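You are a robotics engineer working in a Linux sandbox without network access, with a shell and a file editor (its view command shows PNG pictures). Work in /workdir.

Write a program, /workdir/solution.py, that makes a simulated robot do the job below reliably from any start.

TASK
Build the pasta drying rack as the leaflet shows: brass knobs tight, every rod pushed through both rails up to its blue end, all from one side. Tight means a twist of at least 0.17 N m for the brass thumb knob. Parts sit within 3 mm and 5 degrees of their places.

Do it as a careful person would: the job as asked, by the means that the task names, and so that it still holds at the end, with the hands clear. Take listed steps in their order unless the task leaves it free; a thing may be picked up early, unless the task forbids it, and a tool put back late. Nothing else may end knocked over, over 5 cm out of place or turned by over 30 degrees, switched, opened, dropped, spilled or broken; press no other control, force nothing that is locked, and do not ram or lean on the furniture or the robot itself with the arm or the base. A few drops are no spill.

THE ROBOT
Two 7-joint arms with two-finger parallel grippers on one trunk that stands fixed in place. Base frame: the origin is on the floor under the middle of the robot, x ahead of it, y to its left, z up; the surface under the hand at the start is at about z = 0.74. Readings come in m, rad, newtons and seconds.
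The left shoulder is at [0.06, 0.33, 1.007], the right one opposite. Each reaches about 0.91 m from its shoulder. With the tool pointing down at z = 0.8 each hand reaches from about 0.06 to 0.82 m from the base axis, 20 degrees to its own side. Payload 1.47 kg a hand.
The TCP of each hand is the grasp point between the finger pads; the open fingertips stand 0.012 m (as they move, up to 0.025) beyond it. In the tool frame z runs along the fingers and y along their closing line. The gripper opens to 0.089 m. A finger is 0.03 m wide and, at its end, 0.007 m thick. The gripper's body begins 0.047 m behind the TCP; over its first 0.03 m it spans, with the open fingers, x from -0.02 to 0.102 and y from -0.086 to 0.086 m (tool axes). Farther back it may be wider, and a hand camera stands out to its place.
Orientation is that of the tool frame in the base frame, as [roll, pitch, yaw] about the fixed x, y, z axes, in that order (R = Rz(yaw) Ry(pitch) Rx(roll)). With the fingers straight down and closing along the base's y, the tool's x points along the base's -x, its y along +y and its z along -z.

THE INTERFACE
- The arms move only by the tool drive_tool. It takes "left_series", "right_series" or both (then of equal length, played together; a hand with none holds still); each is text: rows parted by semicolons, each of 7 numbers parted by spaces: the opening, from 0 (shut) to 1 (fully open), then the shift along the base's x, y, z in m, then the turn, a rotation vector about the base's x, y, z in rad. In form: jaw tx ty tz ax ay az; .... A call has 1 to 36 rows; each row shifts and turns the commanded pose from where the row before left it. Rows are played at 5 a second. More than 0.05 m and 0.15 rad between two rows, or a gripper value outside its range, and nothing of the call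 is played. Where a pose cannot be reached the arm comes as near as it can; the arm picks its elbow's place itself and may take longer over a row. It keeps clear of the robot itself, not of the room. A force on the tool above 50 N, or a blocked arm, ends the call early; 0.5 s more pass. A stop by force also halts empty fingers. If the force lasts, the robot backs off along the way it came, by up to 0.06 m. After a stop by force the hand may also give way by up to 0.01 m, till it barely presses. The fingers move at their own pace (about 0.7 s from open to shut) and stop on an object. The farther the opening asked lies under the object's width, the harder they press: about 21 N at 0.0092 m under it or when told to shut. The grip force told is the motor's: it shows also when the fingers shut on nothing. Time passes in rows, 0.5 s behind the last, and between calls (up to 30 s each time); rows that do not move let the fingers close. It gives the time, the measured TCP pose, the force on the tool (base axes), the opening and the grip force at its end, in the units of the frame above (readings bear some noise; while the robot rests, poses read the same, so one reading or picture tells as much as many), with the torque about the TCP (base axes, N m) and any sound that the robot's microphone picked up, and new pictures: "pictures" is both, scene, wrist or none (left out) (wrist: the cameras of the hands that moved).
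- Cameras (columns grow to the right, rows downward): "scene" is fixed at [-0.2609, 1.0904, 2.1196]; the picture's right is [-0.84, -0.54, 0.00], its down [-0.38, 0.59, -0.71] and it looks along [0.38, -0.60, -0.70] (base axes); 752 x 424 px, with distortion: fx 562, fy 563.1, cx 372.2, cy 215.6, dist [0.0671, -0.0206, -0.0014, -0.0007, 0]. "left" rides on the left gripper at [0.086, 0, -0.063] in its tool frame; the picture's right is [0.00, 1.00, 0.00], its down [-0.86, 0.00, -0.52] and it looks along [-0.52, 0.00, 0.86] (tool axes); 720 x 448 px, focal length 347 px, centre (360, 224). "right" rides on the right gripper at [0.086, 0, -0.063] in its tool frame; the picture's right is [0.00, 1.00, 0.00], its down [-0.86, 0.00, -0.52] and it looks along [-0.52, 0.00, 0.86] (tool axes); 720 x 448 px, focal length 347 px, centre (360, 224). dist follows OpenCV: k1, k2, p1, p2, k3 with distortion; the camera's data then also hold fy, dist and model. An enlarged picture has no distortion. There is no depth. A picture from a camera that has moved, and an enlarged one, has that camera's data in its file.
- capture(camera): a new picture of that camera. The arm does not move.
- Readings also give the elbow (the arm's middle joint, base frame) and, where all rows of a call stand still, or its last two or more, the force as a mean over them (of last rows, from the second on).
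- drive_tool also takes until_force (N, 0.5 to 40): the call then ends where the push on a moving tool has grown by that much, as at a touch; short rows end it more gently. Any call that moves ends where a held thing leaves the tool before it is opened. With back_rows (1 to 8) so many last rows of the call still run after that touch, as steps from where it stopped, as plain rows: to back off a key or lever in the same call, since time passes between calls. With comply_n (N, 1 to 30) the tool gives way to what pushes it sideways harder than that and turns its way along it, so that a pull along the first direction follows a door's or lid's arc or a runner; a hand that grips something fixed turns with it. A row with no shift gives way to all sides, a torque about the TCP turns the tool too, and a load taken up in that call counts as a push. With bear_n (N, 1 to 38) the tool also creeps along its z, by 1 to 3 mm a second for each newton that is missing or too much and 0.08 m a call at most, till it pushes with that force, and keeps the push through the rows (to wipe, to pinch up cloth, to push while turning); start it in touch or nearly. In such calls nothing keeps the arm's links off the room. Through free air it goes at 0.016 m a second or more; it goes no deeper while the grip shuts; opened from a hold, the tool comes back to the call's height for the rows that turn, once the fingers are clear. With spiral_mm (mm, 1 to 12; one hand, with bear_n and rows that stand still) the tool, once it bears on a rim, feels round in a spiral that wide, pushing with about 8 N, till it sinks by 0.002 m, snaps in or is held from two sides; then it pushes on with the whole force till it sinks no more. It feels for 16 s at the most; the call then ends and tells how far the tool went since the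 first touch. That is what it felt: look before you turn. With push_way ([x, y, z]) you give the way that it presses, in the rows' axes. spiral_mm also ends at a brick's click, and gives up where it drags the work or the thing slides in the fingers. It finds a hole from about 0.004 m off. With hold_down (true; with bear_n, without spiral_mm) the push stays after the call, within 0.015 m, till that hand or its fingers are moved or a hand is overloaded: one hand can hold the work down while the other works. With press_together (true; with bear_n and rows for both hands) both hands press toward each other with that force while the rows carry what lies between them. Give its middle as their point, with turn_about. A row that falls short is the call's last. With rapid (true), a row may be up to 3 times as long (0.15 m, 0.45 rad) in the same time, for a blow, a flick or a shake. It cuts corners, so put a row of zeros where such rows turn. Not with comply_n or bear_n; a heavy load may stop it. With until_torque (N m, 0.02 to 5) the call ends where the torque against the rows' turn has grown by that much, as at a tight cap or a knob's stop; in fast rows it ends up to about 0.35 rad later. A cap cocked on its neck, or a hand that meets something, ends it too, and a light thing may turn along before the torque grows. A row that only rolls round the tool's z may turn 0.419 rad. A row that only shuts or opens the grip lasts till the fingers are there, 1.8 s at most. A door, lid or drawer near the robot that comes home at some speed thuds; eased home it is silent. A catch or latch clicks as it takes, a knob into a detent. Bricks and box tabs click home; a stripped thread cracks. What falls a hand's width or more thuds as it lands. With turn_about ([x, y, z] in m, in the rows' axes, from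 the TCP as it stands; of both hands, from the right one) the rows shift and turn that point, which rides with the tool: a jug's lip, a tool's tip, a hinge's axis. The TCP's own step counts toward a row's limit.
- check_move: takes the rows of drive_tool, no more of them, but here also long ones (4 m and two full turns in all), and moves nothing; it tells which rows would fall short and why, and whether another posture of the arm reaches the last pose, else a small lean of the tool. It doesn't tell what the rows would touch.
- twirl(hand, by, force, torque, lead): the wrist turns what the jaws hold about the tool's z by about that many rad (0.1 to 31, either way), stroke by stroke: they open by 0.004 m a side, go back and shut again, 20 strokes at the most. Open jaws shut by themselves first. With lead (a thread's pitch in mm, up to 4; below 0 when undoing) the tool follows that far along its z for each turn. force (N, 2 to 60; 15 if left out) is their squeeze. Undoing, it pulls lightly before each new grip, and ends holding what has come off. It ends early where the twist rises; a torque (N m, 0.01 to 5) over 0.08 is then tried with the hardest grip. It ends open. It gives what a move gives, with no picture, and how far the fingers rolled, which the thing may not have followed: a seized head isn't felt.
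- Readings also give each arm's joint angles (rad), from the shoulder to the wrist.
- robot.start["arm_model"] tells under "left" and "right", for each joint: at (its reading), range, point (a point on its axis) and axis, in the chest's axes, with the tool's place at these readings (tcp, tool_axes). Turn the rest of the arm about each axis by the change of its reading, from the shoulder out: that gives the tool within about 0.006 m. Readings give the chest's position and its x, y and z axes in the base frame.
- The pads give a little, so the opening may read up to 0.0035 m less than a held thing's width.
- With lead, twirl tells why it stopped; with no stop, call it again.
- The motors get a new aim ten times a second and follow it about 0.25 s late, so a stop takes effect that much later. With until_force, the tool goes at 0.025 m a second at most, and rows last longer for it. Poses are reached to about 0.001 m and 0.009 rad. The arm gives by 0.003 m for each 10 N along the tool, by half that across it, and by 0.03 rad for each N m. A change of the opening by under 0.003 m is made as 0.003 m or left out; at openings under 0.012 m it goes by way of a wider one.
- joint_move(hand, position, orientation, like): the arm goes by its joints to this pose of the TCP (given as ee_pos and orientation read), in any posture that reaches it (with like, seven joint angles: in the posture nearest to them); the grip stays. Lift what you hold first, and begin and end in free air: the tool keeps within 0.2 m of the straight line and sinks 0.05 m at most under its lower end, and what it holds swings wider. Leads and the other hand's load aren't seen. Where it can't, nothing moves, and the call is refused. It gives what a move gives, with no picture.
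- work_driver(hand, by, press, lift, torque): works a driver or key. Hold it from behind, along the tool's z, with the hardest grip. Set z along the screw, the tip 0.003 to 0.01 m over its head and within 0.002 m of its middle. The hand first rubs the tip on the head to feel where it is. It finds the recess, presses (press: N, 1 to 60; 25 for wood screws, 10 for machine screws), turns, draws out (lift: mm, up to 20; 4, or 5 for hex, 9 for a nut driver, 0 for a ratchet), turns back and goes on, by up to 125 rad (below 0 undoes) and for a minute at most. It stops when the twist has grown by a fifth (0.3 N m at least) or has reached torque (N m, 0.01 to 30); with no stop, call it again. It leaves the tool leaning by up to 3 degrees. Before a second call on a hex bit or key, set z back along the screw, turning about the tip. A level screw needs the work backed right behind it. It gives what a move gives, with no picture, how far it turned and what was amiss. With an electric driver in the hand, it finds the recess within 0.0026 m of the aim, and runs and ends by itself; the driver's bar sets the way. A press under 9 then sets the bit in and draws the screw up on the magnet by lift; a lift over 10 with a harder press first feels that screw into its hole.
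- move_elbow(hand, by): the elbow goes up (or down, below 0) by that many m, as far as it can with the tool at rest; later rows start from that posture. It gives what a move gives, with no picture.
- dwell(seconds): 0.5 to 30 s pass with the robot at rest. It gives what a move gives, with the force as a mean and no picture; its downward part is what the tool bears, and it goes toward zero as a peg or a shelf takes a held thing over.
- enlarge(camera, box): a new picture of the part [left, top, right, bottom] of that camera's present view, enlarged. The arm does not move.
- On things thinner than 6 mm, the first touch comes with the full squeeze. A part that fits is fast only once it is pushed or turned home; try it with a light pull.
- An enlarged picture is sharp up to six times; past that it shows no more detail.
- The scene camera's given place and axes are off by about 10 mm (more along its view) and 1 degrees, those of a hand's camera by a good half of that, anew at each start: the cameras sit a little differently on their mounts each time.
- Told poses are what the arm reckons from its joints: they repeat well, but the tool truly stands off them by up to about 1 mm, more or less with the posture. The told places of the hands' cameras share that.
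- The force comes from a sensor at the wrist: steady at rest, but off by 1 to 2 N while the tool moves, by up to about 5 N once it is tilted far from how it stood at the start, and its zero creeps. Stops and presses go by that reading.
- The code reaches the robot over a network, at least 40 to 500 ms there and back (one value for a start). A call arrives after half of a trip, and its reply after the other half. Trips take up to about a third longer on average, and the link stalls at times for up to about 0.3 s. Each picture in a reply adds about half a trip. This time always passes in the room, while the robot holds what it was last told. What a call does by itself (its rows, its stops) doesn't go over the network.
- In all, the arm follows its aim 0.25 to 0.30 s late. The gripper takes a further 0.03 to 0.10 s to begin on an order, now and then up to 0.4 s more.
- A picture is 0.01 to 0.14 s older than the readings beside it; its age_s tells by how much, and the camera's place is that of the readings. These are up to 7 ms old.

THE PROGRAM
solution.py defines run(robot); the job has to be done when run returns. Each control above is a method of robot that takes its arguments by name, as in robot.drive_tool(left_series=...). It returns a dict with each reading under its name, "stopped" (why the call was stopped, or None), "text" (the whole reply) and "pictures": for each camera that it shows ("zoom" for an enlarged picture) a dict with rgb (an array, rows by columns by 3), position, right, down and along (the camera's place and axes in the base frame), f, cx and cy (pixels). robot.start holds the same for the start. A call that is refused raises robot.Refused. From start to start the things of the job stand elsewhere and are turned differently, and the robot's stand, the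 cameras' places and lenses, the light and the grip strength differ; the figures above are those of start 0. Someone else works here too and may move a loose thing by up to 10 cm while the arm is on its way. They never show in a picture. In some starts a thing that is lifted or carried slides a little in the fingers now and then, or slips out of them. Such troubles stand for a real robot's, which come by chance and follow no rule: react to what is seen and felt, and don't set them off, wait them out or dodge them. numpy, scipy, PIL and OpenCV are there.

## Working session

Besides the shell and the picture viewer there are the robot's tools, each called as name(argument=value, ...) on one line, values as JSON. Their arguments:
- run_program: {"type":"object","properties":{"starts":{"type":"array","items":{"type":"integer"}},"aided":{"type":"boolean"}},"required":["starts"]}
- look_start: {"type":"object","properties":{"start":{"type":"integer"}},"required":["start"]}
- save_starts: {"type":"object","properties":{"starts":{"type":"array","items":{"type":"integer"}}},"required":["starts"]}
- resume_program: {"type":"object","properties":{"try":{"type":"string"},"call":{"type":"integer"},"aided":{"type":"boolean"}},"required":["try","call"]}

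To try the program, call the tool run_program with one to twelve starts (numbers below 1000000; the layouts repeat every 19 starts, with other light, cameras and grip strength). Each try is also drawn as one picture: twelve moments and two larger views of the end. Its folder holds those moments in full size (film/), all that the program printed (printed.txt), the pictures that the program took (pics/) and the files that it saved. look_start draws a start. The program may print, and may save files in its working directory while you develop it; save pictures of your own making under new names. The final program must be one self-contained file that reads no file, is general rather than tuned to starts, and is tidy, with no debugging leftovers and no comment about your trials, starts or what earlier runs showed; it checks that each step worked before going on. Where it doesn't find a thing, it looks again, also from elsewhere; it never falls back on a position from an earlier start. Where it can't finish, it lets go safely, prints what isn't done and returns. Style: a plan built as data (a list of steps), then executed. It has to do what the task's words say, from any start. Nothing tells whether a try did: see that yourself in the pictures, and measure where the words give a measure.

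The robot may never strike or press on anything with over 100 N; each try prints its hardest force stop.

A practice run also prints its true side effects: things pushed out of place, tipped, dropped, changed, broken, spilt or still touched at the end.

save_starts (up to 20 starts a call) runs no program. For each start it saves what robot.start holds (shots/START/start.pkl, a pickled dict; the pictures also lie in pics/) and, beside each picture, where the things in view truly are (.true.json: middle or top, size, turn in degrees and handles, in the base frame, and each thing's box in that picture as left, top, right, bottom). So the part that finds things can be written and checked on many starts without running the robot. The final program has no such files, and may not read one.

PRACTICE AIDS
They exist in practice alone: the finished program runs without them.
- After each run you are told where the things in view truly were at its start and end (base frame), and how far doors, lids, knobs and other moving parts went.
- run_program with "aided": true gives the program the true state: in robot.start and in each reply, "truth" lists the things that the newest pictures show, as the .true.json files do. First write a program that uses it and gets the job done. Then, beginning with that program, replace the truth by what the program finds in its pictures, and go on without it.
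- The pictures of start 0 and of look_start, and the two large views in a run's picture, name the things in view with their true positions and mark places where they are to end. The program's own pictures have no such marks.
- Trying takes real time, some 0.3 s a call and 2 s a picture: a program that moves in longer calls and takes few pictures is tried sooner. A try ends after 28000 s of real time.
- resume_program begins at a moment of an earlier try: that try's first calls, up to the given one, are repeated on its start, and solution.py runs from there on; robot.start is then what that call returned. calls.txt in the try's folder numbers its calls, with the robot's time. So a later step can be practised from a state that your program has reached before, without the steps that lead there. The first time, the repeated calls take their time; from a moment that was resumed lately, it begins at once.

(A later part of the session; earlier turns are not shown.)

```bash
cd /workdir; cat src/b_shapes.py src/c_parts.py
```

```text
# ---------------------------------------------------------------- shapes

class Solid:
    """A box or, with more sides, a cylinder about the given axis that fills that box."""

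    def __init__(self, middle, size, axis=2, sides=4):
        self.middle, self.half, self.sharp = np.array(middle, float), np.array(size) / 2, sides == 4
        self.along, first, second = np.roll(np.eye(3), -axis, axis=0)
        angles = np.arange(sides) * 2 * np.pi / sides
        self.normals = np.outer(np.cos(angles), first) + np.outer(np.sin(angles), second)
        self.slabs = np.vstack([self.along, self.normals[:sides // 2]])

    def edges(self):
        """Points along the edges: position, direction, the normals of the two faces, and whether the edge is sharp."""
        end, lines = self.along * self.half, []
        pairs = self.normals + np.roll(self.normals, 1, axis=0)
        corners = self.half * (pairs if self.sharp else unit(pairs))
        for i, normal in enumerate(self.normals):
            corner, following = corners[i], corners[(i + 1) % len(corners)]
            lines += [(corner - end, corner + end, self.normals[i - 1], normal)]
            lines += [(corner + s * end, following + s * end, s * self.along, normal) for s in (-1, 1)]
        rows = []
        for a, b, one, other in lines:
            count = 1 + int(min(np.linalg.norm(b - a) / 0.0035, 6 + np.linalg.norm(b - a) / 0.008))
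            rows += [(*self.middle + a + (b - a) * (i + 1) / (count + 1), *unit(b - a), *one, *other, self.sharp)
                     for i in range(count)]
        return np.array(rows)

    def blocks(self, eye, points, margin):
        """Which sight lines from the eye to the points pass through it, grown by the margin."""
        half = np.linalg.norm(self.slabs * self.half, axis=1) + margin
        start, way = self.slabs @ (eye - self.middle), (points - eye) @ self.slabs.T + 1e-9
        low, high = (-half - start) / way, (half - start) / way
        enters, leaves = np.minimum(low, high).max(axis=-1), np.maximum(low, high).min(axis=-1)
        return (enters < np.minimum(leaves, 1)) & (leaves > 0)

    def gap(self, points):
        return np.linalg.norm(np.maximum(np.abs(points - self.middle) - self.half, 0), axis=-1)


def cylinder(start, end, diameter, axis=2):
    along = np.eye(3)[axis]
    size = along * (end - start) + (1 - along) * diameter
    return Solid(along * (start + end) / 2, size, axis, sides=24 if diameter > 0.015 else 12)


def ring(middle, normal, diameter, count=10):
    """A circle on a face, in the form of Solid.edges."""
    angles = np.arange(count) * 2 * np.pi / count
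    outward = np.outer(np.cos(angles), np.roll(normal, 1)) + np.outer(np.sin(angles), np.roll(normal, 2))
    return np.array([(*middle + way * diameter / 2, *np.cross(normal, way), *normal, *normal, True) for way in outward])

# ---------------------------------------------------------------- the parts

def fingertip_drop(tilt):
    """How far the lowest corner of the nearly shut fingers lies under the TCP."""
    return 0.015 * abs(np.sin(np.radians(tilt))) + 0.0235 * np.cos(np.radians(tilt))


def knob_grasp(tilt):
    """A tilted hand holds the knob near the low corner of its fingertips, which must stay off the table."""
    aside = min(0.008, 0.0004 * tilt)
    height = -0.011 + (0.015 - aside) * np.sin(np.radians(tilt))
    return tool_pose((0, 0, height), 0, tilt) @ shift(x=aside, z=-0.0235)


# Colours as lowest hue, highest hue and least saturation.
GREEN, PALE_WOOD, RED_WOOD, BRASS, BLUE = (-170, -108, 0.1), (-100, -46, 0.16), (-46, -5, 0.2), (-105, -68, 0.36), (70, 170, 0.3)


@dataclass(eq=False, repr=False)
class Part:
    name: str
    solids: list
    rings: list = ()
    count: int = 1
    rests: list = ()            # (patches seen from above: colour, height, x, length, width; poses that look so)
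    grasps: list = ()           # (tool pose in the part's frame, cost)
    turns: list = ()            # turns under which it looks the same
    way: tuple = (0, 0, -1)     # in which it goes home
    entry: float = 0.0          # from the first touch to its seat
    hover: float = 0.0          # from where it is lined up to the first touch
    push: float = 0.0           # force, in newtons, that ends the way home
    slide: tuple = ()           # how it may shift in the fingers: level and down in mm, and its pitch

    @cached_property
    def edges(self):
        return np.vstack([solid.edges() for solid in self.solids] + list(self.rings))


BASE = Part("base", [Solid((0, 0, -0.014), (0.30, 0.22, 0.028))],
            rests=[([(PALE_WOOD, 0.028, 0, 0.30, 0.22)], [shift(z=0.028)])])
STAND = Part("leg stand", [Solid((0, 0, 0.012), (0.24, 0.028, 0.024))])
LEG = Part(
    "leg", [Solid((0, 0, -0.0625), (0.018, 0.018, 0.125)), Solid((0, 0, -0.134), (0.014, 0.014, 0.018)),
            cylinder(0, 0.0365, 0.0058)], count=4,
    rests=[([(PALE_WOOD, z, 0, 0.018, 0.018) for z in (0.05, 0.095, 0.14)], [shift(z=0.149)]),
           ([(PALE_WOOD, 0.014, 0, 0.14, 0.018)], [turn(z=a) @ shift(0.07, 0, 0.009) @ turn(y=90) for a in (0, 180)])],
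    grasps=[(tool_pose((0, 0, -0.005), 0, tilt), tilt / 15) for tilt in range(0, 50, 10)],
    turns=[turn(z=a) for a in range(0, 360, 90)], entry=0.018, hover=0.04, push=7, slide=(1, 10, 2))
RAIL = Part(
    "rail", [Solid((0, 0, 0), (0.286, 0.018, 0.026))], count=2,
    rings=[ring((x, 0, s * 0.013), (0, 0, s), 0.0084) for x in (-0.128, 0.128) for s in (-1, 1)]
    + [ring((i * 0.032, s * 0.009, 0), (0, s, 0), 0.012, 6) for i in range(-3, 4) for s in (-1, 1)],
    rests=[([(RED_WOOD, 0.026, 0, 0.286, 0.018)], [shift(z=0.013)]),
           ([(RED_WOOD, 0.018, 0, 0.286, 0.026)], [shift(z=0.009) @ turn(x=90)])],
    grasps=[(tool_pose((x, 0, fingertip_drop(tilt) - 0.009), 0, tilt), tilt / 15 + abs(x) / 0.02)
            for x in (0, -0.015, 0.015, -0.03, 0.03) for tilt in (0, 10, 20, 30)],
    turns=[turn(z=a) for a in (0, 180)], entry=0.037, hover=0.035, push=5, slide=(0.5, 5, 3))
KNOB = Part(
    "knob", [cylinder(-0.0098, -0.0008, 0.0238), cylinder(-0.014, -0.0098, 0.012)], count=4,
    rings=[ring((0, 0, 0), (0, 0, 1), 0.0223, 24), ring((0, 0, 0), (0, 0, 1), 0.008)],
    rests=[([(BRASS, 0.012, 0, 0.022, 0.022)], [shift(z=0.014)])],
    grasps=[(knob_grasp(tilt), tilt / 10) for tilt in range(0, 50, 10)],
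    turns=[turn(z=a) for a in range(0, 360, 15)], entry=0.0055, hover=0.02, push=4, slide=(0.7, 4, 4))
ROD = Part(
    "rod", [cylinder(0, 0.206, 0.01, axis=0), cylinder(-0.017, 0, 0.016, axis=0), cylinder(0.206, 0.212, 0.006, axis=0)],
    count=7,
    rests=[([(BLUE, z, -0.0085, 0.017, 0.016), (PALE_WOOD, z, 0.106, 0.212, 0.01)], [shift(z=z) @ turn(y=dip)])
           for z, dip in ((0.019, 0), (0.008, 0.8))],
    grasps=[(tool_pose((-0.0245, 0, height), 0, -25), cost) for height, cost in ((0.0156, 0), (0.0225, 3))],
    turns=[turn(x=a) for a in (-15, 0, 15)], way=(1, 0, 0), entry=0.212, hover=0.02, push=4, slide=(1, 3, 4))

TABLE_TOP = 0.74
SOCKET_X, SOCKET_Y, ROD_PITCH = 0.128, 0.085, 0.032
THREAD_LENGTH, THREAD_PITCH = 0.0058, 0.001     # what is left to screw once a knob sits on its stud


def seat(part, slot):
    """Where a part belongs, in the frame of the base's top."""
    if part is RAIL:
        return shift(0, slot * SOCKET_Y, 0.138)
    if part is ROD:
        return shift(slot * ROD_PITCH, -SOCKET_Y - 0.009, 0.138) @ turn(z=90)
    return shift(slot[0] * SOCKET_X, slot[1] * SOCKET_Y, 0.125 if part is LEG else 0.165)


@dataclass(eq=False)
class Thing:
    part: Part
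    pose: np.ndarray

    def middle(self):
        return place(self.pose, self.part.solids[0].middle)


def hand_spheres(opening):
    """The gripper, its camera and the wrist as spheres (x, y, z, radius) in the tool frame."""
    half = opening / 2
    spheres = [(0, 0, z, 0.048) for z in (-0.115, -0.16, -0.21, -0.26)] + [(0, 0, -0.067, 0.02)]
    for s in (-1, 1):
        spheres += [(x, s * (half + 0.0035), 0.0195, 0.004) for x in (-0.011, -0.004, 0.004, 0.011)]
        spheres += [(x, s * (half + 0.006), z, 0.006) for x in (-0.009, 0, 0.009) for z in (0.008, -0.003, -0.014)]
        spheres += [(0, s * (half + 0.016), -0.034, 0.015), (0, s * 0.03, -0.067, 0.02), (0, s * 0.06, -0.067, 0.02)]
        spheres += [(x, s * 0.015, -0.065, 0.018) for x in (0.045, 0.085)]
    return np.array(spheres)


def part_spheres(thing):
    spheres = []
    for solid in thing.part.solids:
        half = solid.half
        line = np.outer(np.linspace(-1, 1, 2 + int(half.max() / 0.0075)), (half == half.max()) * (half - half.min()))
        spheres += [(*point, half.min()) for point in place(thing.pose, solid.middle + line)]
    return np.array(spheres)


def clearance(points, radii, things):
    """The least distance of each set of spheres from these things."""
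    least = np.full(points.shape[:-2], np.inf)
    for thing in things:
        local = place(inverse(thing.pose), points)
        for solid in thing.part.solids:
            least = np.minimum(least, (solid.gap(local) - radii).min(axis=-1))
    return least
```

```bash
cd /workdir; cat src/d_eyes.py
```

```text
# ---------------------------------------------------------------- seeing

def fingers(opening):
    """The two fingers at that opening, in the tool frame."""
    tip = np.interp(opening, (0.03, 0.06, 0.089), (0.0235, 0.0205, 0.012))
    return Part("fingers", [Solid((0, s * (opening + thick) / 2, tip - start - 0.04), (0.03, thick, 0.08))
                            for s in (-1, 1) for start, thick in ((0, 0.007), (0.02, 0.014), (0.045, 0.03))])


class View:
    """A picture of a hand's camera, with the tool pose at which it was taken."""

    def __init__(self, picture, arm):
        self.arm, self.focus = arm, picture["f"]
        self.image = cv2.GaussianBlur(picture["rgb"].astype(np.float32), (0, 0), 0.7)
        self.size = np.array(self.image.shape[1::-1])
        self.centre = np.array([picture["cx"], picture["cy"]]) - 0.5
        axes = Rotation.from_matrix(np.array([picture[k] for k in ("right", "down", "along")]).T).as_matrix()
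        self.tool = frame(axes, picture["position"]) @ inverse(CAMERA_MOUNT)
        self.fingers = Thing(fingers(arm.reading("finger_gap")), self.tool)

    @property
    def camera(self):
        return self.tool @ self.arm.mount

    @cached_property
    def tint(self):
        """Hue and saturation of each pixel, balanced by the table's green."""
        red, green, blue = np.log(self.image + 6).transpose(2, 0, 1)
        chroma = np.dstack([red - green, blue - green])
        if self.arm.table_chroma is None:
            self.arm.table_chroma = np.median(chroma[(chroma < (-0.06, -0.04)).all(axis=-1) & (green > 4)], axis=0)
        x, y = (chroma - self.arm.table_chroma - 0.17).transpose(2, 0, 1)
        return np.degrees(np.arctan2(y, x)), np.hypot(x, y) * (red + blue > 6)

    def mask(self, colour):
        (hue, saturation), (lowest, highest, palest) = self.tint, colour
        return ((hue > lowest) & (hue < highest) & (saturation > palest)).astype(np.float32)

    def project(self, points):
        local = place(inverse(self.camera), points)
        return local[..., :2] / np.maximum(local[..., 2:], 1e-3) * self.focus + self.centre

    def rays(self, pixels):
        """The sight lines through these pixels, in the camera's frame."""
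        return np.concatenate([(pixels - self.centre) / self.focus, np.ones_like(pixels[..., :1])], axis=-1)

    def hides(self, thing, points, margin):
        local = inverse(thing.pose)
        eye, points = place(local, origin(self.camera)), place(local, points)
        return np.any([solid.blocks(eye, points, margin) for solid in thing.part.solids], axis=0)

    def shows(self, points, others):
        pixels = self.project(points)
        shown = ((pixels > 3) & (pixels < self.size - 4)).all(axis=-1)
        for thing in [self.fingers, *others]:
            shown[shown] = ~self.hides(thing, points[shown], 0.0015)
        return shown

    def edges_of(self, thing, others):
        """Points and directions of those edges of the thing that should stand out in this picture."""
        edges = thing.part.edges
        sight = unit(place(inverse(thing.pose), origin(self.camera)) - edges[:, :3])
        facing = np.sort([(sight * edges[:, i:i + 3]).sum(axis=1) for i in (6, 9)], axis=0)
        edges = edges[(facing[1] > 0) & (facing[0] <= 0) | (facing[0] > 0.2) & (edges[:, 12] > 0)]
        points = place(thing.pose, edges[:, :3])
        shown = self.shows(points, others) & ~self.hides(thing, points, -0.0003) & (points[:, 2] > TABLE_TOP + 0.004)
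        return np.hstack([points, edges[:, 3:6] @ thing.pose[:3, :3].T])[shown]


def sample(image, pixels):
    return cv2.remap(image, pixels.astype(np.float32), None, cv2.INTER_LINEAR, borderMode=cv2.BORDER_REPLICATE)


class Outline:
    """The edges that some things should show in a view."""

    def __init__(self, view, things, others):
        edges = np.vstack([view.edges_of(thing, [t for t in (*things, *others) if t is not thing]) for thing in things])
        self.view, self.points, self.pixels = view, edges[:, :3], view.project(edges[:, :3])
        self.along = unit(view.project(self.points + 1e-4 * edges[:, 3:]) - self.pixels)
        self.across = self.along[:, ::-1] * (1, -1)
        self.scale = view.focus / np.linalg.norm(self.points - origin(view.camera), axis=1)

    def contrast(self, pixels, width):
        """The change of colour across the edges, were they at these pixels (one row of pixels for each case)."""
        apart = np.maximum(width * self.scale, 1)[:, None]
        change = sum(s * sample(self.view.image, pixels + apart * (s * self.across + t * self.along))
                     for s, t in product((-1, 1), (-0.6, 0.6)))
        return np.linalg.norm(change, axis=-1) / 2

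    def merits(self, motions, width):
        """How well the edges would lie after each of these motions."""
        points = self.points @ motions[:, :3, :3].transpose(0, 2, 1) + motions[:, None, :3, 3]
        return np.tanh(self.contrast(self.view.project(points), width) / 15).sum(axis=1)

    def seek(self, reach):
        """Finds each edge within reach: the plane through the camera in which it is seen, and how clear it is."""
        span, steps = np.maximum(reach * self.scale, 2), np.linspace(-1, 1, 25)
        contrast = self.contrast(self.pixels + np.outer(steps, span)[..., None] * self.across, reach / 12)
        peaks = (contrast[1:-1] >= contrast[:-2]) & (contrast[1:-1] > contrast[2:])
        best = np.argmax(peaks * np.sqrt(contrast[1:-1]) * np.exp(-0.7 * steps[1:-1, None] ** 2), axis=0)
        before, top, after = np.take_along_axis(contrast, best + np.arange(3)[:, None], axis=0)
        offset = steps[best + 1] + np.clip((after - before) / (2 * top - before - after + 1e-6), -1, 1) / 24
        found = self.pixels + (span * offset)[:, None] * self.across
        planes = unit(np.cross(self.view.rays(found), self.view.rays(found + self.along)))
        return planes, np.tanh(np.maximum(top - 3, 0) / 12) * peaks.any(axis=0)


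def outlines(views, things, others):
    return [outline for outline in (Outline(view, things, others) for view in views) if len(outline.points)]


def refine(things, views, others, motion, guess, spread, reaches):
    """Improves the guess until the edges of the moved things lie on those seen; gives the share that were found."""
    def misses(guess):
        change = motion(guess) @ inverse(now)
        return np.concatenate([(place(inverse(line.view.camera) @ change, line.points) * plane).sum(axis=1)
                               for line, plane in zip(lines, planes)])

    for reach in reaches:
        now = motion(guess)
        lines = outlines(views, [Thing(thing.part, now @ thing.pose) for thing in things], others)
        if sum(len(line.points) for line in lines) < 12:
            return 0.0, guess
        planes, clearness = zip(*(line.seek(reach) for line in lines))
        clearness = np.concatenate(clearness)
        for _ in range(4):
            miss = misses(guess)
            slopes = np.array([misses(guess + 0.01 * step) - miss for step in np.eye(len(guess))]).T / 0.01
            weights = clearness / (1 + (miss / (0.2 * reach)) ** 2) / (0.25 * reach) ** 2
            guess = guess - np.linalg.solve(slopes.T @ (slopes * weights[:, None]) + np.diag(np.power(spread, -2.0)),
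                                            slopes.T @ (miss * weights) + guess / np.square(spread))
    return np.mean(clearness * np.exp(-(misses(guess) / 0.0008) ** 2)), guess


SCATTER = np.random.default_rng(0).normal(size=(3000, 6)) * np.linspace(0, 1.6, 3000)[:, None]


def fit(things, views, others, spread, pivot=None):
    """The motion that lays the things' edges best on those in the views, and the share of the edges found.

    It is sought among nudges of the given spread in the pivot's frame, by a scatter that narrows round by round.
    """
    pivot = shift(*origin(things[0].pose)) if pivot is None else pivot
    lines, guesses = outlines(views, things, others), np.zeros(6)
    for size, width in ((1, 0.001), (0.3, 0.0007), (0.1, 0.0004)):
        guesses = np.resize(guesses, SCATTER.shape) + SCATTER * spread * size
        nudges = np.tile(np.eye(4), (len(guesses), 1, 1))
        nudges[:, :3, :3] = Rotation.from_rotvec(guesses[:, 3:], degrees=True).as_matrix()
        nudges[:, :3, 3] = guesses[:, :3] / 1000
        merits = sum(line.merits(pivot @ nudges @ inverse(pivot), width) for line in lines)
        guesses = guesses[np.argsort(0.3 * ((guesses / spread) ** 2).sum(axis=1) - merits)[:60]]
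    results = [refine(things, views, others, lambda six: pivot @ nudge(six) @ inverse(pivot), guess, spread,
                      (0.002, 0.0014, 0.001)) for guess in (np.zeros(6), guesses[0])]
    share, guess = max(results, key=lambda result: result[0])
    return pivot @ nudge(guess) @ inverse(pivot), share


def calibrate(arm, base, views):
    """Corrects the mount of the arm's camera, and the base's pose, by views of the base from several sides."""
    start = base.pose

    def motion(guess):
        arm.mount = CAMERA_MOUNT @ nudge(guess[6:])
        return start @ nudge(guess) @ inverse(start)

    share, guess = refine([base], views, [], motion, np.zeros(12), (20, 20, 0.5, 0.1, 0.1, 20, 10, 10, 10, 1, 1, 1),
                          (0.04, 0.03, 0.02, 0.014, 0.008, 0.004, 0.002, 0.0015))
    base.pose = motion(guess) @ start
    return share


CELL = 0.003
GRID = np.stack(np.meshgrid(np.arange(0.2, 1.0, CELL), np.arange(-0.7, 0.8, CELL), 0.0), axis=-1)[:, :, 0]
RESTING = (4, 4, 1.2, 0.3, 0.3, 2)      # how far a thing on a surface may be from where it was taken to be


def overhead(views, colour, height, level, others):
    """A map of a level plane: the share of the views that show the colour there, leaving out known things."""
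    points, coloured, seen = GRID + (0, 0, level + height), 0, 0.2
    for view in views:
        eye = origin(view.camera)
        shown = view.shows(eye + (points - eye) * (eye[2] - level - 0.01) / (eye[2] - level - height), others)
        coloured, seen = coloured + shown * sample(view.mask(colour), view.project(points)), seen + shown
    return np.float32(coloured / seen)


def stands_out(image, yaw, x, length, width):
    """How far a turned rectangle, x ahead of each cell of a map, exceeds its surroundings."""
    radius = int((abs(x) + np.hypot(length, width) / 2 + 0.012) / CELL)
    steps = np.arange(-radius, radius + 1) * CELL
    beyond = np.abs(np.dstack(np.meshgrid(steps, steps)) @ turn(z=yaw)[:2, :2] - (x, 0)) - (length / 2, width / 2)
    inside, wider = (np.clip((more - beyond) / CELL + 0.5, 0, 1).prod(axis=-1) for more in (0, 0.008))
    kernel = inside / inside.sum() - 0.7 * (wider - inside) / (wider - inside).sum()
    return cv2.filter2D(image, -1, np.float32(kernel), borderType=cv2.BORDER_CONSTANT)


def spots(patches, views, others, level, count):
    """The places on a surface where these coloured patches stand out best, with their scores."""
    maps = [overhead(views, colour, height, level, others) for colour, height, *_ in patches]
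    oblong = any(length > width for *_, length, width in patches)
    best, best_yaw = np.zeros((2, *GRID.shape[:2]))
    for yaw in np.arange(-90, 270 if len(patches) > 1 else 90, 2.5) if oblong else [0]:
        score = np.min([stands_out(image, yaw, *patch[2:]) for image, patch in zip(maps, patches)], axis=0)
        best_yaw[score > best], best = yaw, np.maximum(best, score)
    peaks = np.argwhere((best > 0.25) & (best == cv2.dilate(best, np.ones((9, 9)))))
    peaks = sorted(map(tuple, peaks), key=lambda cell: -best[cell])[:count]
    return [(best[cell], shift(*GRID[cell][:2], level) @ turn(z=best_yaw[cell])) for cell in peaks]


def overlaps(thing, others):
    spheres = part_spheres(thing)
    spheres = spheres[spheres[:, 3] == thing.part.solids[0].half.min()]
    return clearance(spheres[:, :3], spheres[:, 3], others) < -0.004


def find(part, rests, views, others, count, level=TABLE_TOP):
    """Up to count things of that kind, resting in one of these ways: spotted by colour, confirmed by their edges."""
    rated = []
    for patches, poses in rests:
        for (score, spot), pose in product(spots(patches, views, others, level, 2 * count + 1), poses):
            thing = Thing(part, spot @ pose)
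            lines = outlines(views, [thing], others)
            if lines and not overlaps(thing, others):
                lines = sorted(lines, key=lambda line: -line.scale.sum())[:2]
                motions, shares = zip(*(fit([thing], [line.view], others, RESTING) for line in lines))
                rated.append((score + np.mean(shares), Thing(part, motions[np.argmax(shares)] @ thing.pose)))
    found = []
    for rating, thing in sorted(rated, key=lambda pair: -pair[0]):
        if rating > 1.0 and not overlaps(thing, found):
            found.append(thing)
    return found[:count]
```

```bash
cd /workdir; cat src/e_skel.py src/z_dev0.py
```

```text
# ---------------------------------------------------------------- the job
CORNERS = [(1, -1), (1, 1), (-1, -1), (-1, 1)]
STROKE = 240


class Builder:
    def __init__(self, robot):
        self.robot = robot
        self.left, self.right = Arm(robot, "left"), Arm(robot, "right")
        self.base = None
        self.loose, self.fixtures, self.mounted = [], [], {}

    def obstacles(self, *but):
        things = [Thing(BASE, self.base)] + self.fixtures + self.loose
        things += [Thing(part, self.base @ pose) for (part, _), pose in self.mounted.items()]
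        return [thing for thing in things if thing not in but]

    def room(self, arm, poses, opening, things, load=None):
        spheres = hand_spheres(opening)
        if load:
            spheres = np.vstack([spheres, part_spheres(load)])
        points = np.array([np.vstack([place(pose, spheres[:, :3]), arm.wrist(pose)]) for pose in poses])
        return clearance(points, np.r_[spheres[:, 3], 0.06], things)

    def travel(self, arm, goal):
        """Goes to the goal by the lowest route that keeps clear of everything."""
        things = self.obstacles()
        for height in np.arange(min(arm.aim[2, 3], goal[2, 3]), 1.2, 0.02):
            ends = [arm.within_reach(raised(end, height)) if end[2, 3] < height else end for end in (arm.aim, goal)]
            poses = ends[:1] + arm.between(*ends, step=0.012)
            room = self.room(arm, poses, arm.opening, things, arm.load)
            wanted = [np.clip(room[i] + 0.25 * distance(pose, ends[i]) - 0.002, 0.005, 0.025) for i in (0, -1) for pose in poses]
            if (room >= np.reshape(wanted, (2, -1)).min(axis=0)).all():
                break
        if height > 1.1: note('HIGH travel', height, room[[0, -1]])
        arm.go(*[end for end in ends if end is not arm.aim and end is not goal], goal)

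    def park(self, arm):
        rest = tool_pose((0.36, 0.42 * arm.sign, 1.09), 180)
        if distance(arm.aim, rest) > 0.01:
            self.travel(arm, rest)

    def use(self, arm):
        self.park(self.right if arm is self.left else self.left)
        return arm

    def facing(self, arm, target, roll, tilt):
        return tool_pose(target, arm.bearing(np.asarray(target)) + 180 + roll, tilt)

    def look_at(self, arm, target, reach, roll, tilt, tag):
        self.travel(arm, arm.viewpoint(target, reach, self.facing(arm, target, roll, tilt)))
        return look(arm, tag)

    def get_ready(self, _):
        self.base = TRUTH.base()
        for arm in (self.left, self.right):
            arm.go(raised(arm.aim, 1.10))
            arm.take_posture(tool_pose((0.36, 0.42 * arm.sign, 1.09), 180))

    def calibrate(self, side):
        arm = self.use(getattr(self, side))
        for roll, tilt, reach in ((0, 35, 0.38), (-110, 10, 0.34), (-40, -5, 0.30), (40, 25, 0.28), (110, 10, 0.34)):
            self.look_at(arm, origin(self.base), reach, roll * arm.sign, tilt, 'cal')
            self.base = TRUTH.base(self.base)

    def survey(self, _):
        arm = self.use(self.left)
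        x, y, _ = origin(self.base)
        found = []
        for dx, dy, roll in ((-0.10, 0.20, 30), (0.16, 0.24, 0), (0.12, 0.46, -30), (-0.10, 0.46, -30)):
            self.look_at(arm, (x + dx, y + dy, TABLE_TOP), 0.42, roll, 25, 'survey')
            found += TRUTH.things()
        self.merge(found, (LEG, RAIL, KNOB))
        legs = [t for t in self.loose if t.part is LEG]
        if not self.fixtures:
            self.fixtures = [Thing(STAND, shift(*np.mean([origin(t.pose)[:2] for t in legs], axis=0), TABLE_TOP))]

    def survey_rods(self, _):
        arm = self.use(self.right)
        x, y, _ = origin(self.base)
        found = []
        for dx, dy, roll in ((0.02, -0.30, 0), (0, -0.30, -70)):
            self.look_at(arm, (x + dx, y + dy, TABLE_TOP), 0.40, roll, 25, 'rodsurvey')
            found += TRUTH.things()
        self.merge(found, (ROD,))

    def merge(self, found, parts):
        self.loose = [t for t in self.loose if t.part not in parts]
        for t in found[::-1]:
            if t.part in parts and all(o.part is not t.part or distance(o.pose, t.pose) > (0.03 if t.part is not RAIL else .015) for o in self.obstacles()):
                self.loose.append(t)
        note('loose',[(t.part.name,origin(t.pose).round(3).tolist()) for t in self.loose if t.part in parts])

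    def draw_in(self, _):
        def reachable(base):
            studs = [raised(base @ seat(KNOB, c), 0.97) for c in CORNERS]
            return all(min(arm.stretch(tool_pose(origin(s), 0)) for arm in (self.left, self.right)) <= GOOD_STRETCH for s in studs)
        pull = next(d for d in np.arange(0, 0.3, 0.005) if reachable(shift(x=-d) @ self.base))
        edge = [place(self.base, (-0.15, y, -0.02)) for y in np.linspace(-0.11, 0.11, 23)]
        while pull > 0 and min(clearance(np.array(edge) - (d, 0, 0), 0, self.loose) for d in np.linspace(0, pull, 12)) < 0.021:
            pull -= 0.005
        note('pull', pull)
        if pull < 0.004:
            return
        aside = 0.015 - 0.15 * np.tan(np.radians(heading(self.base)))
        options = []
        for arm, tilt in product((self.right, self.left), range(0, 45, 5)):
            t = np.radians(tilt)
            pose = self.base @ tool_pose((0.155 + 0.017 * np.tan(t), aside, -0.017), 180, tilt) @ shift(x=0.015, z=-0.012)
            options.append((arm.effort(pose) + arm.effort(shift(z=0.04) @ pose) + tilt / 10, arm, pose, tilt))
        cost, arm, pose, tilt = min(options, key=lambda o: o[0])
        note('pull with', arm.side, tilt, cost)
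        self.use(arm)
        self.travel(arm, arm.viewpoint(place(self.base, (0.15, 0, 0)), 0.26, pose))
        look(arm, 'faredge')
        self.travel(arm, shift(z=0.04) @ pose)
        if arm.feel(pose, 6):
            raise Mishap('no room behind the base')
        arm.go(shift(x=-pull - 0.006) @ pose, step=0.008)
        arm.go(shift(x=0.008) @ arm.aim, shift(x=0.008, z=0.05) @ arm.aim)
        self.base = shift(x=-pull) @ self.base
        self.look_at(arm, origin(self.base), 0.34, 0, 25, 'pulled')
        self.base = TRUTH.base(self.base)

    def plan_grasp(self, arm, thing, goal):
        part, others = thing.part, self.obstacles(thing)
        opening = part.width + 0.014
        back = shift(*np.array(part.way) * -(part.entry + 0.015))

        def cost(pose, second):
            effort = arm.effort(pose) + arm.effort(second) + arm.stretch(pose)
            if effort == np.inf:
                return effort
            room = self.room(arm, arm.between(second, pose, step=0.015), opening, others).min()
            return effort + (max(0, 0.012 - room) / 0.004) ** 2

        options = []
        for grasp, price in part.grasps:
            picks = [(cost(pose @ grasp, shift(z=0.04) @ pose @ grasp), pose) for pose in thing.pose @ np.array(part.turns)]
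            puts = [(arm.effort(goal @ t @ grasp) + arm.effort(goal @ t @ back @ grasp) + arm.stretch(goal @ t @ grasp), t) for t in part.turns]
            picks = [(c, pose, arm.roll(pose @ grasp)) for c, pose in picks if c < np.inf]
            puts = [(c, t, arm.roll(goal @ t @ grasp)) for c, t in puts if c < np.inf]
            options += [(price + a[0] + b[0] + abs(a[2] - b[2]) / 300, grasp, a[1], b[1]) for a, b in product(picks, puts)]
        if not options:
            raise Mishap(f"a {part.name} or its place is out of reach")
        best = min(options, key=lambda option: option[0])
        note('grasp', part.name, round(best[0], 2), 'lean', split_pose(best[2] @ best[1])[1].round(), 'rolls', round(arm.roll(best[2] @ best[1])), round(arm.roll(goal @ best[3] @ best[1])),
             'room', round(self.room(arm, [best[2] @ best[1]], opening, others)[0], 3))
        return best[1:]

    def fetch(self, arm, part, goal):
        things = [t for t in self.loose if t.part is part]
        if not things:
            (self.survey_rods if part is ROD else self.survey)(None)
            things = [t for t in self.loose if t.part is part]
            if not things:
                raise Mishap(f"no {part.name} is to be seen")
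        thing = min(things, key=lambda t: t.pose[0, 3]) if part in (LEG, ROD) else min(things, key=lambda t: distance(t.pose, goal))
        for _ in range(3):
            grasp, thing.pose, twist = self.plan_grasp(arm, thing, goal)
            middle = place(thing.pose, (0, 0, -0.03) if part is LEG else (0, 0, 0))
            arm.opening = part.width + 0.014
            self.travel(arm, arm.viewpoint(middle, part.viewing, thing.pose @ grasp, 130 if part is ROD else 170))
            look(arm, 'inspect ' + part.name)
            pose = TRUTH.near(part, thing.pose, 0.02)
            if pose is None:
                self.loose = [t for t in self.loose if t.part is not part]
                raise Mishap(f"the {part.name} is not where it was")
            moved, thing.pose = distance(pose, thing.pose), pose
            if moved < 0.01:
                break
        pose = thing.pose @ grasp
        above = 0.075 if part is LEG else 0.035
        self.travel(arm, shift(*-pose[:3, 2] * above if part is ROD else (0, 0, above)) @ pose)
        if arm.feel(pose, 8):
            raise Mishap(f"the fingers met something beside the {part.name}")
        arm.set_fingers(0)
        if abs(arm.reading("finger_gap") - part.width) > 0.003:
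            raise Mishap(f"the {part.name} is not between the fingers")
        self.loose.remove(thing)
        arm.load = Thing(part, inverse(arm.pose()) @ thing.pose)
        arm.load.pose[1, 3] = inverse(grasp)[1, 3]
        arm.go(shift(z=0.045) @ arm.aim, step=0.015)
        return twist

    def mount(self, job):
        part, slot = job
        arm = self.use(self.right if part is ROD else self.left)
        local = seat(part, slot)
        if part is KNOB:
            local = shift(z=THREAD_LENGTH) @ local
        twist = self.fetch(arm, part, self.base @ local)
        way = np.array(part.way)

        def tool(short):
            return self.base @ local @ twist @ shift(*way * -short) @ inverse(arm.load.pose)

        for attempt in range(4):
            self.travel(arm, tool(part.entry + 0.015))
            view = look(arm, 'hover ' + part.name)
            old, self.base = self.base, TRUTH.base(self.base)
            TRUTH.held(arm)
            if part is not RAIL:
                tip = {LEG: (0, 0, -0.14), KNOB: (0, 0, -0.012), ROD: (0.2, 0, 0)}[part]
                arm.zoom(view, place(view.tool @ arm.load.pose, np.array(tip) + 0.016 * np.array(list(product((-1, 1), repeat=3)))))
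            if distance(old, self.base) > 0.01:
                continue
            arm.aim = arm.pose()
            arm.go(tool(part.entry + 0.004))
            if part is ROD:
                touched = arm.feel(tool(0.19), 4) or arm.play(arm.between(arm.aim, tool(0.036), 0.015)) or arm.feel(tool(-0.002), 4)
            else:
                touched = arm.feel(tool(-0.004), 4 if part is KNOB else 6)
            left = place(inverse(tool(0) @ arm.load.pose), origin(arm.pose() @ arm.load.pose))
            note('inserted', part.name, slot, touched, (left * 1000).round(1))
            if -left @ way < 0.003:
                break
            arm.go(tool(part.entry + 0.015), step=0.02)
        else:
            raise Mishap(f"the {part.name} does not go in")
        arm.load = None
        arm.set_fingers(part.width + (0.008 if part is ROD else 0.012))
        self.mounted[job] = local
        if part is ROD:
            arm.go(self.base @ shift(y=-0.04, z=0.015) @ inverse(self.base) @ arm.aim)
            arm.go(self.base @ shift(y=-0.06, z=0.04) @ inverse(self.base) @ arm.aim)
        else:
            arm.go(shift(z=0.075 if part is LEG else 0.05) @ arm.aim, step=0.025)
        look(arm, 'after ' + part.name)
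        TRUTH.check(part, self.base @ local)

    def tighten(self, corner):
        top = origin(self.base @ self.mounted[KNOB, corner])
        arm = self.use(min((self.left, self.right), key=lambda a: max(a.stretch(tool_pose(top + (0, 0, 0.03), 0)), 0.625 if a is self.right else 0)))
        arm.opening = KNOB.width + 0.011
        pose = self.facing(arm, top + (0, 0, 0.013), STROKE / 2, 0)
        self.travel(arm, arm.within_reach(shift(z=0.045) @ pose))
        look(arm, 'pretwirl')
        self.base = TRUTH.base(self.base)
        TRUTH.check(KNOB, self.base @ self.mounted[KNOB, corner])
        top = origin(self.base @ self.mounted[KNOB, corner])
        pose = self.facing(arm, top + (0, 0, 0.013), STROKE / 2, 0)
        arm.go(shift(z=0.02) @ pose)
        if arm.feel(pose, 5):
            raise Mishap("the fingers met the knob")
        opening = arm.opening
        for _ in range(8):
            start = arm.aim
            ahead = [start @ turn(z=a) for a in np.linspace(0, STROKE, 12)]
            if arm.play(ahead, [0] * 12, until_torque=0.1):
                note('early torque stop', _)
                break
            sunk = shift(z=-THREAD_PITCH * STROKE / 360)
            arm.play([ahead[-1]] + [sunk @ pose for pose in ahead[::-1]], [opening] * 13)
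        for _ in range(3):
            arm.reply = self.robot.twirl(hand=arm.side, by=12, force=20, torque=0.26, lead=1.0)
            arm.aim, arm.opening = arm.pose(), float(arm.reading("finger_gap"))
            note('twirl', arm.side, arm.reply.get('fingers rolled'), arm.reply.get('strokes'), arm.reply['stopped'], [l for l in arm.reply['text'].split('\n') if 'sound' in l or 'crack' in l])
            if arm.reply["stopped"]:
                break
        self.mounted[KNOB, corner] = seat(KNOB, corner)
        arm.go(arm.within_reach(shift(z=0.04) @ arm.aim), step=0.02)
        look(arm, 'twirled')
        TRUTH.check(KNOB, self.base @ self.mounted[KNOB, corner])

    def finish(self, _):
        for arm in (self.right, self.left):
            self.use(arm)
            arm.opening = FULL_OPENING
            self.look_at(arm, place(self.base, (0, 0, 0.14)), 0.30, 0, 25, 'final')
        self.park(self.left)

    def recover(self):
        for arm in (self.left, self.right):
            if arm.aim[2, 3] < 1.05:
                load = arm.load
                arm.load = None
                look(arm, 'mishap')
                TRUTH.dump()
                arm.set_fingers(max(arm.reading('finger_gap') + 0.012, 0.03))
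                arm.go(arm.within_reach(raised(arm.aim, 1.08)), step=0.025)
                self.look_at(arm, (*origin(arm.aim)[:2], TABLE_TOP), 0.38, 0, 25, 'mishap2')
                TRUTH.dump()
                self.base = TRUTH.base(self.base)


PLAN = ([("get_ready", None), ("calibrate", "right"), ("calibrate", "left"), ("survey", None), ("draw_in", None)]
        + [("mount", (LEG, corner)) for corner in CORNERS]
        + [("mount", (RAIL, side)) for side in (-1, 1)]
        + [step for corner in CORNERS for step in (("mount", (KNOB, corner)), ("tighten", corner))]
        + [("survey_rods", None)]
        + [("mount", (ROD, hole)) for hole in range(3, -4, -1)]
        + [("finish", None)])


def run(robot):
    robot = Recorder(robot)
    builder = Builder(robot)
    TRUTH.robot = robot
    failed = 0
    try:
        for action, job in PLAN:
            for attempt in range(3):
                note('=== ', action, (job[0].name, job[1]) if action == 'mount' else job, 't', robot.time, 'call', robot.calls)
                try:
                    getattr(builder, action)(job)
                    break
                except Mishap as mishap:
                    note('MISHAP', mishap, 't', robot.time)
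                    builder.recover()
            else:
                failed += 1
                if action != 'mount' or job[0] in (LEG, RAIL):
                    break
    except Exception:
        import traceback
        note(traceback.format_exc())
    robot.save()

import pickle, time as _time
np.set_printoptions(precision=4, suppress=True, linewidth=200)
_out = open('out.txt', 'w', buffering=1)
def note(*a): _out.write(' '.join(str(x) for x in a) + '\n')
def look(arm, tag):
    v = arm.look()
    arm.robot.log[-1]['tag'] = tag
    arm.robot.log[-1]['load'] = arm.load and arm.load.pose
    return v
class Recorder:
    def __init__(s, robot):
        s.robot = robot; s.start = robot.start; s.Refused = robot.Refused; s.calls = 0; s.time = 0
        s.log = [dict(name='start', reply=s.strip(robot.start))]; s.truth = robot.start.get('truth')
    def strip(s, r):
        r = dict(r); r['pictures'] = {k: {a: b for a, b in p.items() if a != 'rgb'} for k, p in (r.get('pictures') or {}).items()}; return r
    def __getattr__(s, name):
        def call(**kw):
            r = getattr(s.robot, name)(**kw); s.calls += 1; s.time = r.get('time', s.time)
            s.log.append(dict(name=name, kw=kw, reply=s.strip(r), wall=_time.time()))
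            if r.get('pictures') and name != 'enlarge': s.truth = r.get('truth')
            extra = [l for l in r['text'].split('\n') if not l.startswith(('time', 'left_', 'right_', 'chest', 'fingers rolled', 'strokes')) and 'joints allow' not in l and 'force on the tool changed' not in l]
            if extra and name in ('drive_tool', 'joint_move'): note('   call', s.calls, 't', s.time, [e[:170] for e in extra])
            return r
        return call
    def save(s): pickle.dump(s.log, open('log.pkl', 'wb'))
def truth_thing(t):
    n = t['name']; P = shift(*t['centre'])
    if 'base' in n: return Thing(BASE, P @ shift(z=.014) @ turn(z=(t['yaw'] + 180) % 180 - 90))
    if 'leg' in n and t['tilt'] < 5: return Thing(LEG, P @ shift(z=.053) @ turn(z=t['yaw']))
    if 'rail' in n and t['tilt'] < 5: return Thing(RAIL, P @ turn(z=t['yaw'] + 90))
    if 'knob' in n and t['tilt'] < 5: return Thing(KNOB, P @ shift(z=.007))
    if 'rod' in n: return Thing(ROD, P @ turn(z=(t['yaw'] + 90) % 180) @ shift(x=-.0975))
class Truth:
    def raw(s):
        t = s.robot.truth or []
        return t['things'] if isinstance(t, dict) else t
    def things(s): return [x for x in map(truth_thing, s.raw()) if x]
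    def base(s, old=None):
        b = next((t.pose for t in s.things() if t.part is BASE), old)
        if old is not None and (distance(old, b) > .0015 or angle(old, b) > .5): note('   BASE MOVED', (origin(b) - origin(old)).round(4), round(heading(b) - heading(old)))
        return b
    def near(s, part, pose, limit):
        c = [t.pose @ u for t in s.things() if t.part is part for u in part.turns if distance(t.pose, pose) < limit]
        if not c: s.dump(); return None
        return min(c, key=lambda p: angle(p, pose))
    def dump(s): note('   TRUTH', [(t['name'][-4:], t['centre'], t['yaw'], t['tilt']) for t in s.raw()])
    def show(s, word, part, pose):
        c = place(pose, {LEG: (0, 0, -.053), KNOB: (0, 0, -.007), ROD: (.0975, 0, 0), RAIL: (0, 0, 0)}[part])
        t = min((t for t in s.raw() if part.name in t['name']), key=lambda t: np.linalg.norm(t['centre'] - c), default=None)
        if t is None: note('   ', word, 'not in truth'); return
        d = t['centre'] - c
        note('   ', word, part.name, (d * 1000).round(1), 'yaw', t['yaw'], round(heading(pose)), 'tilt', t['tilt']); return d
    def held(s, arm):
        d = s.show('held', arm.load.part, arm.pose() @ arm.load.pose)
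        if d is not None and np.linalg.norm(d) > .0025 and np.linalg.norm(d) < .03:
            note('   SLID'); arm.load.pose = inverse(arm.pose()) @ shift(*d) @ arm.pose() @ arm.load.pose
    def check(s, part, pose): s.show('check', part, pose)
TRUTH = Truth()
```

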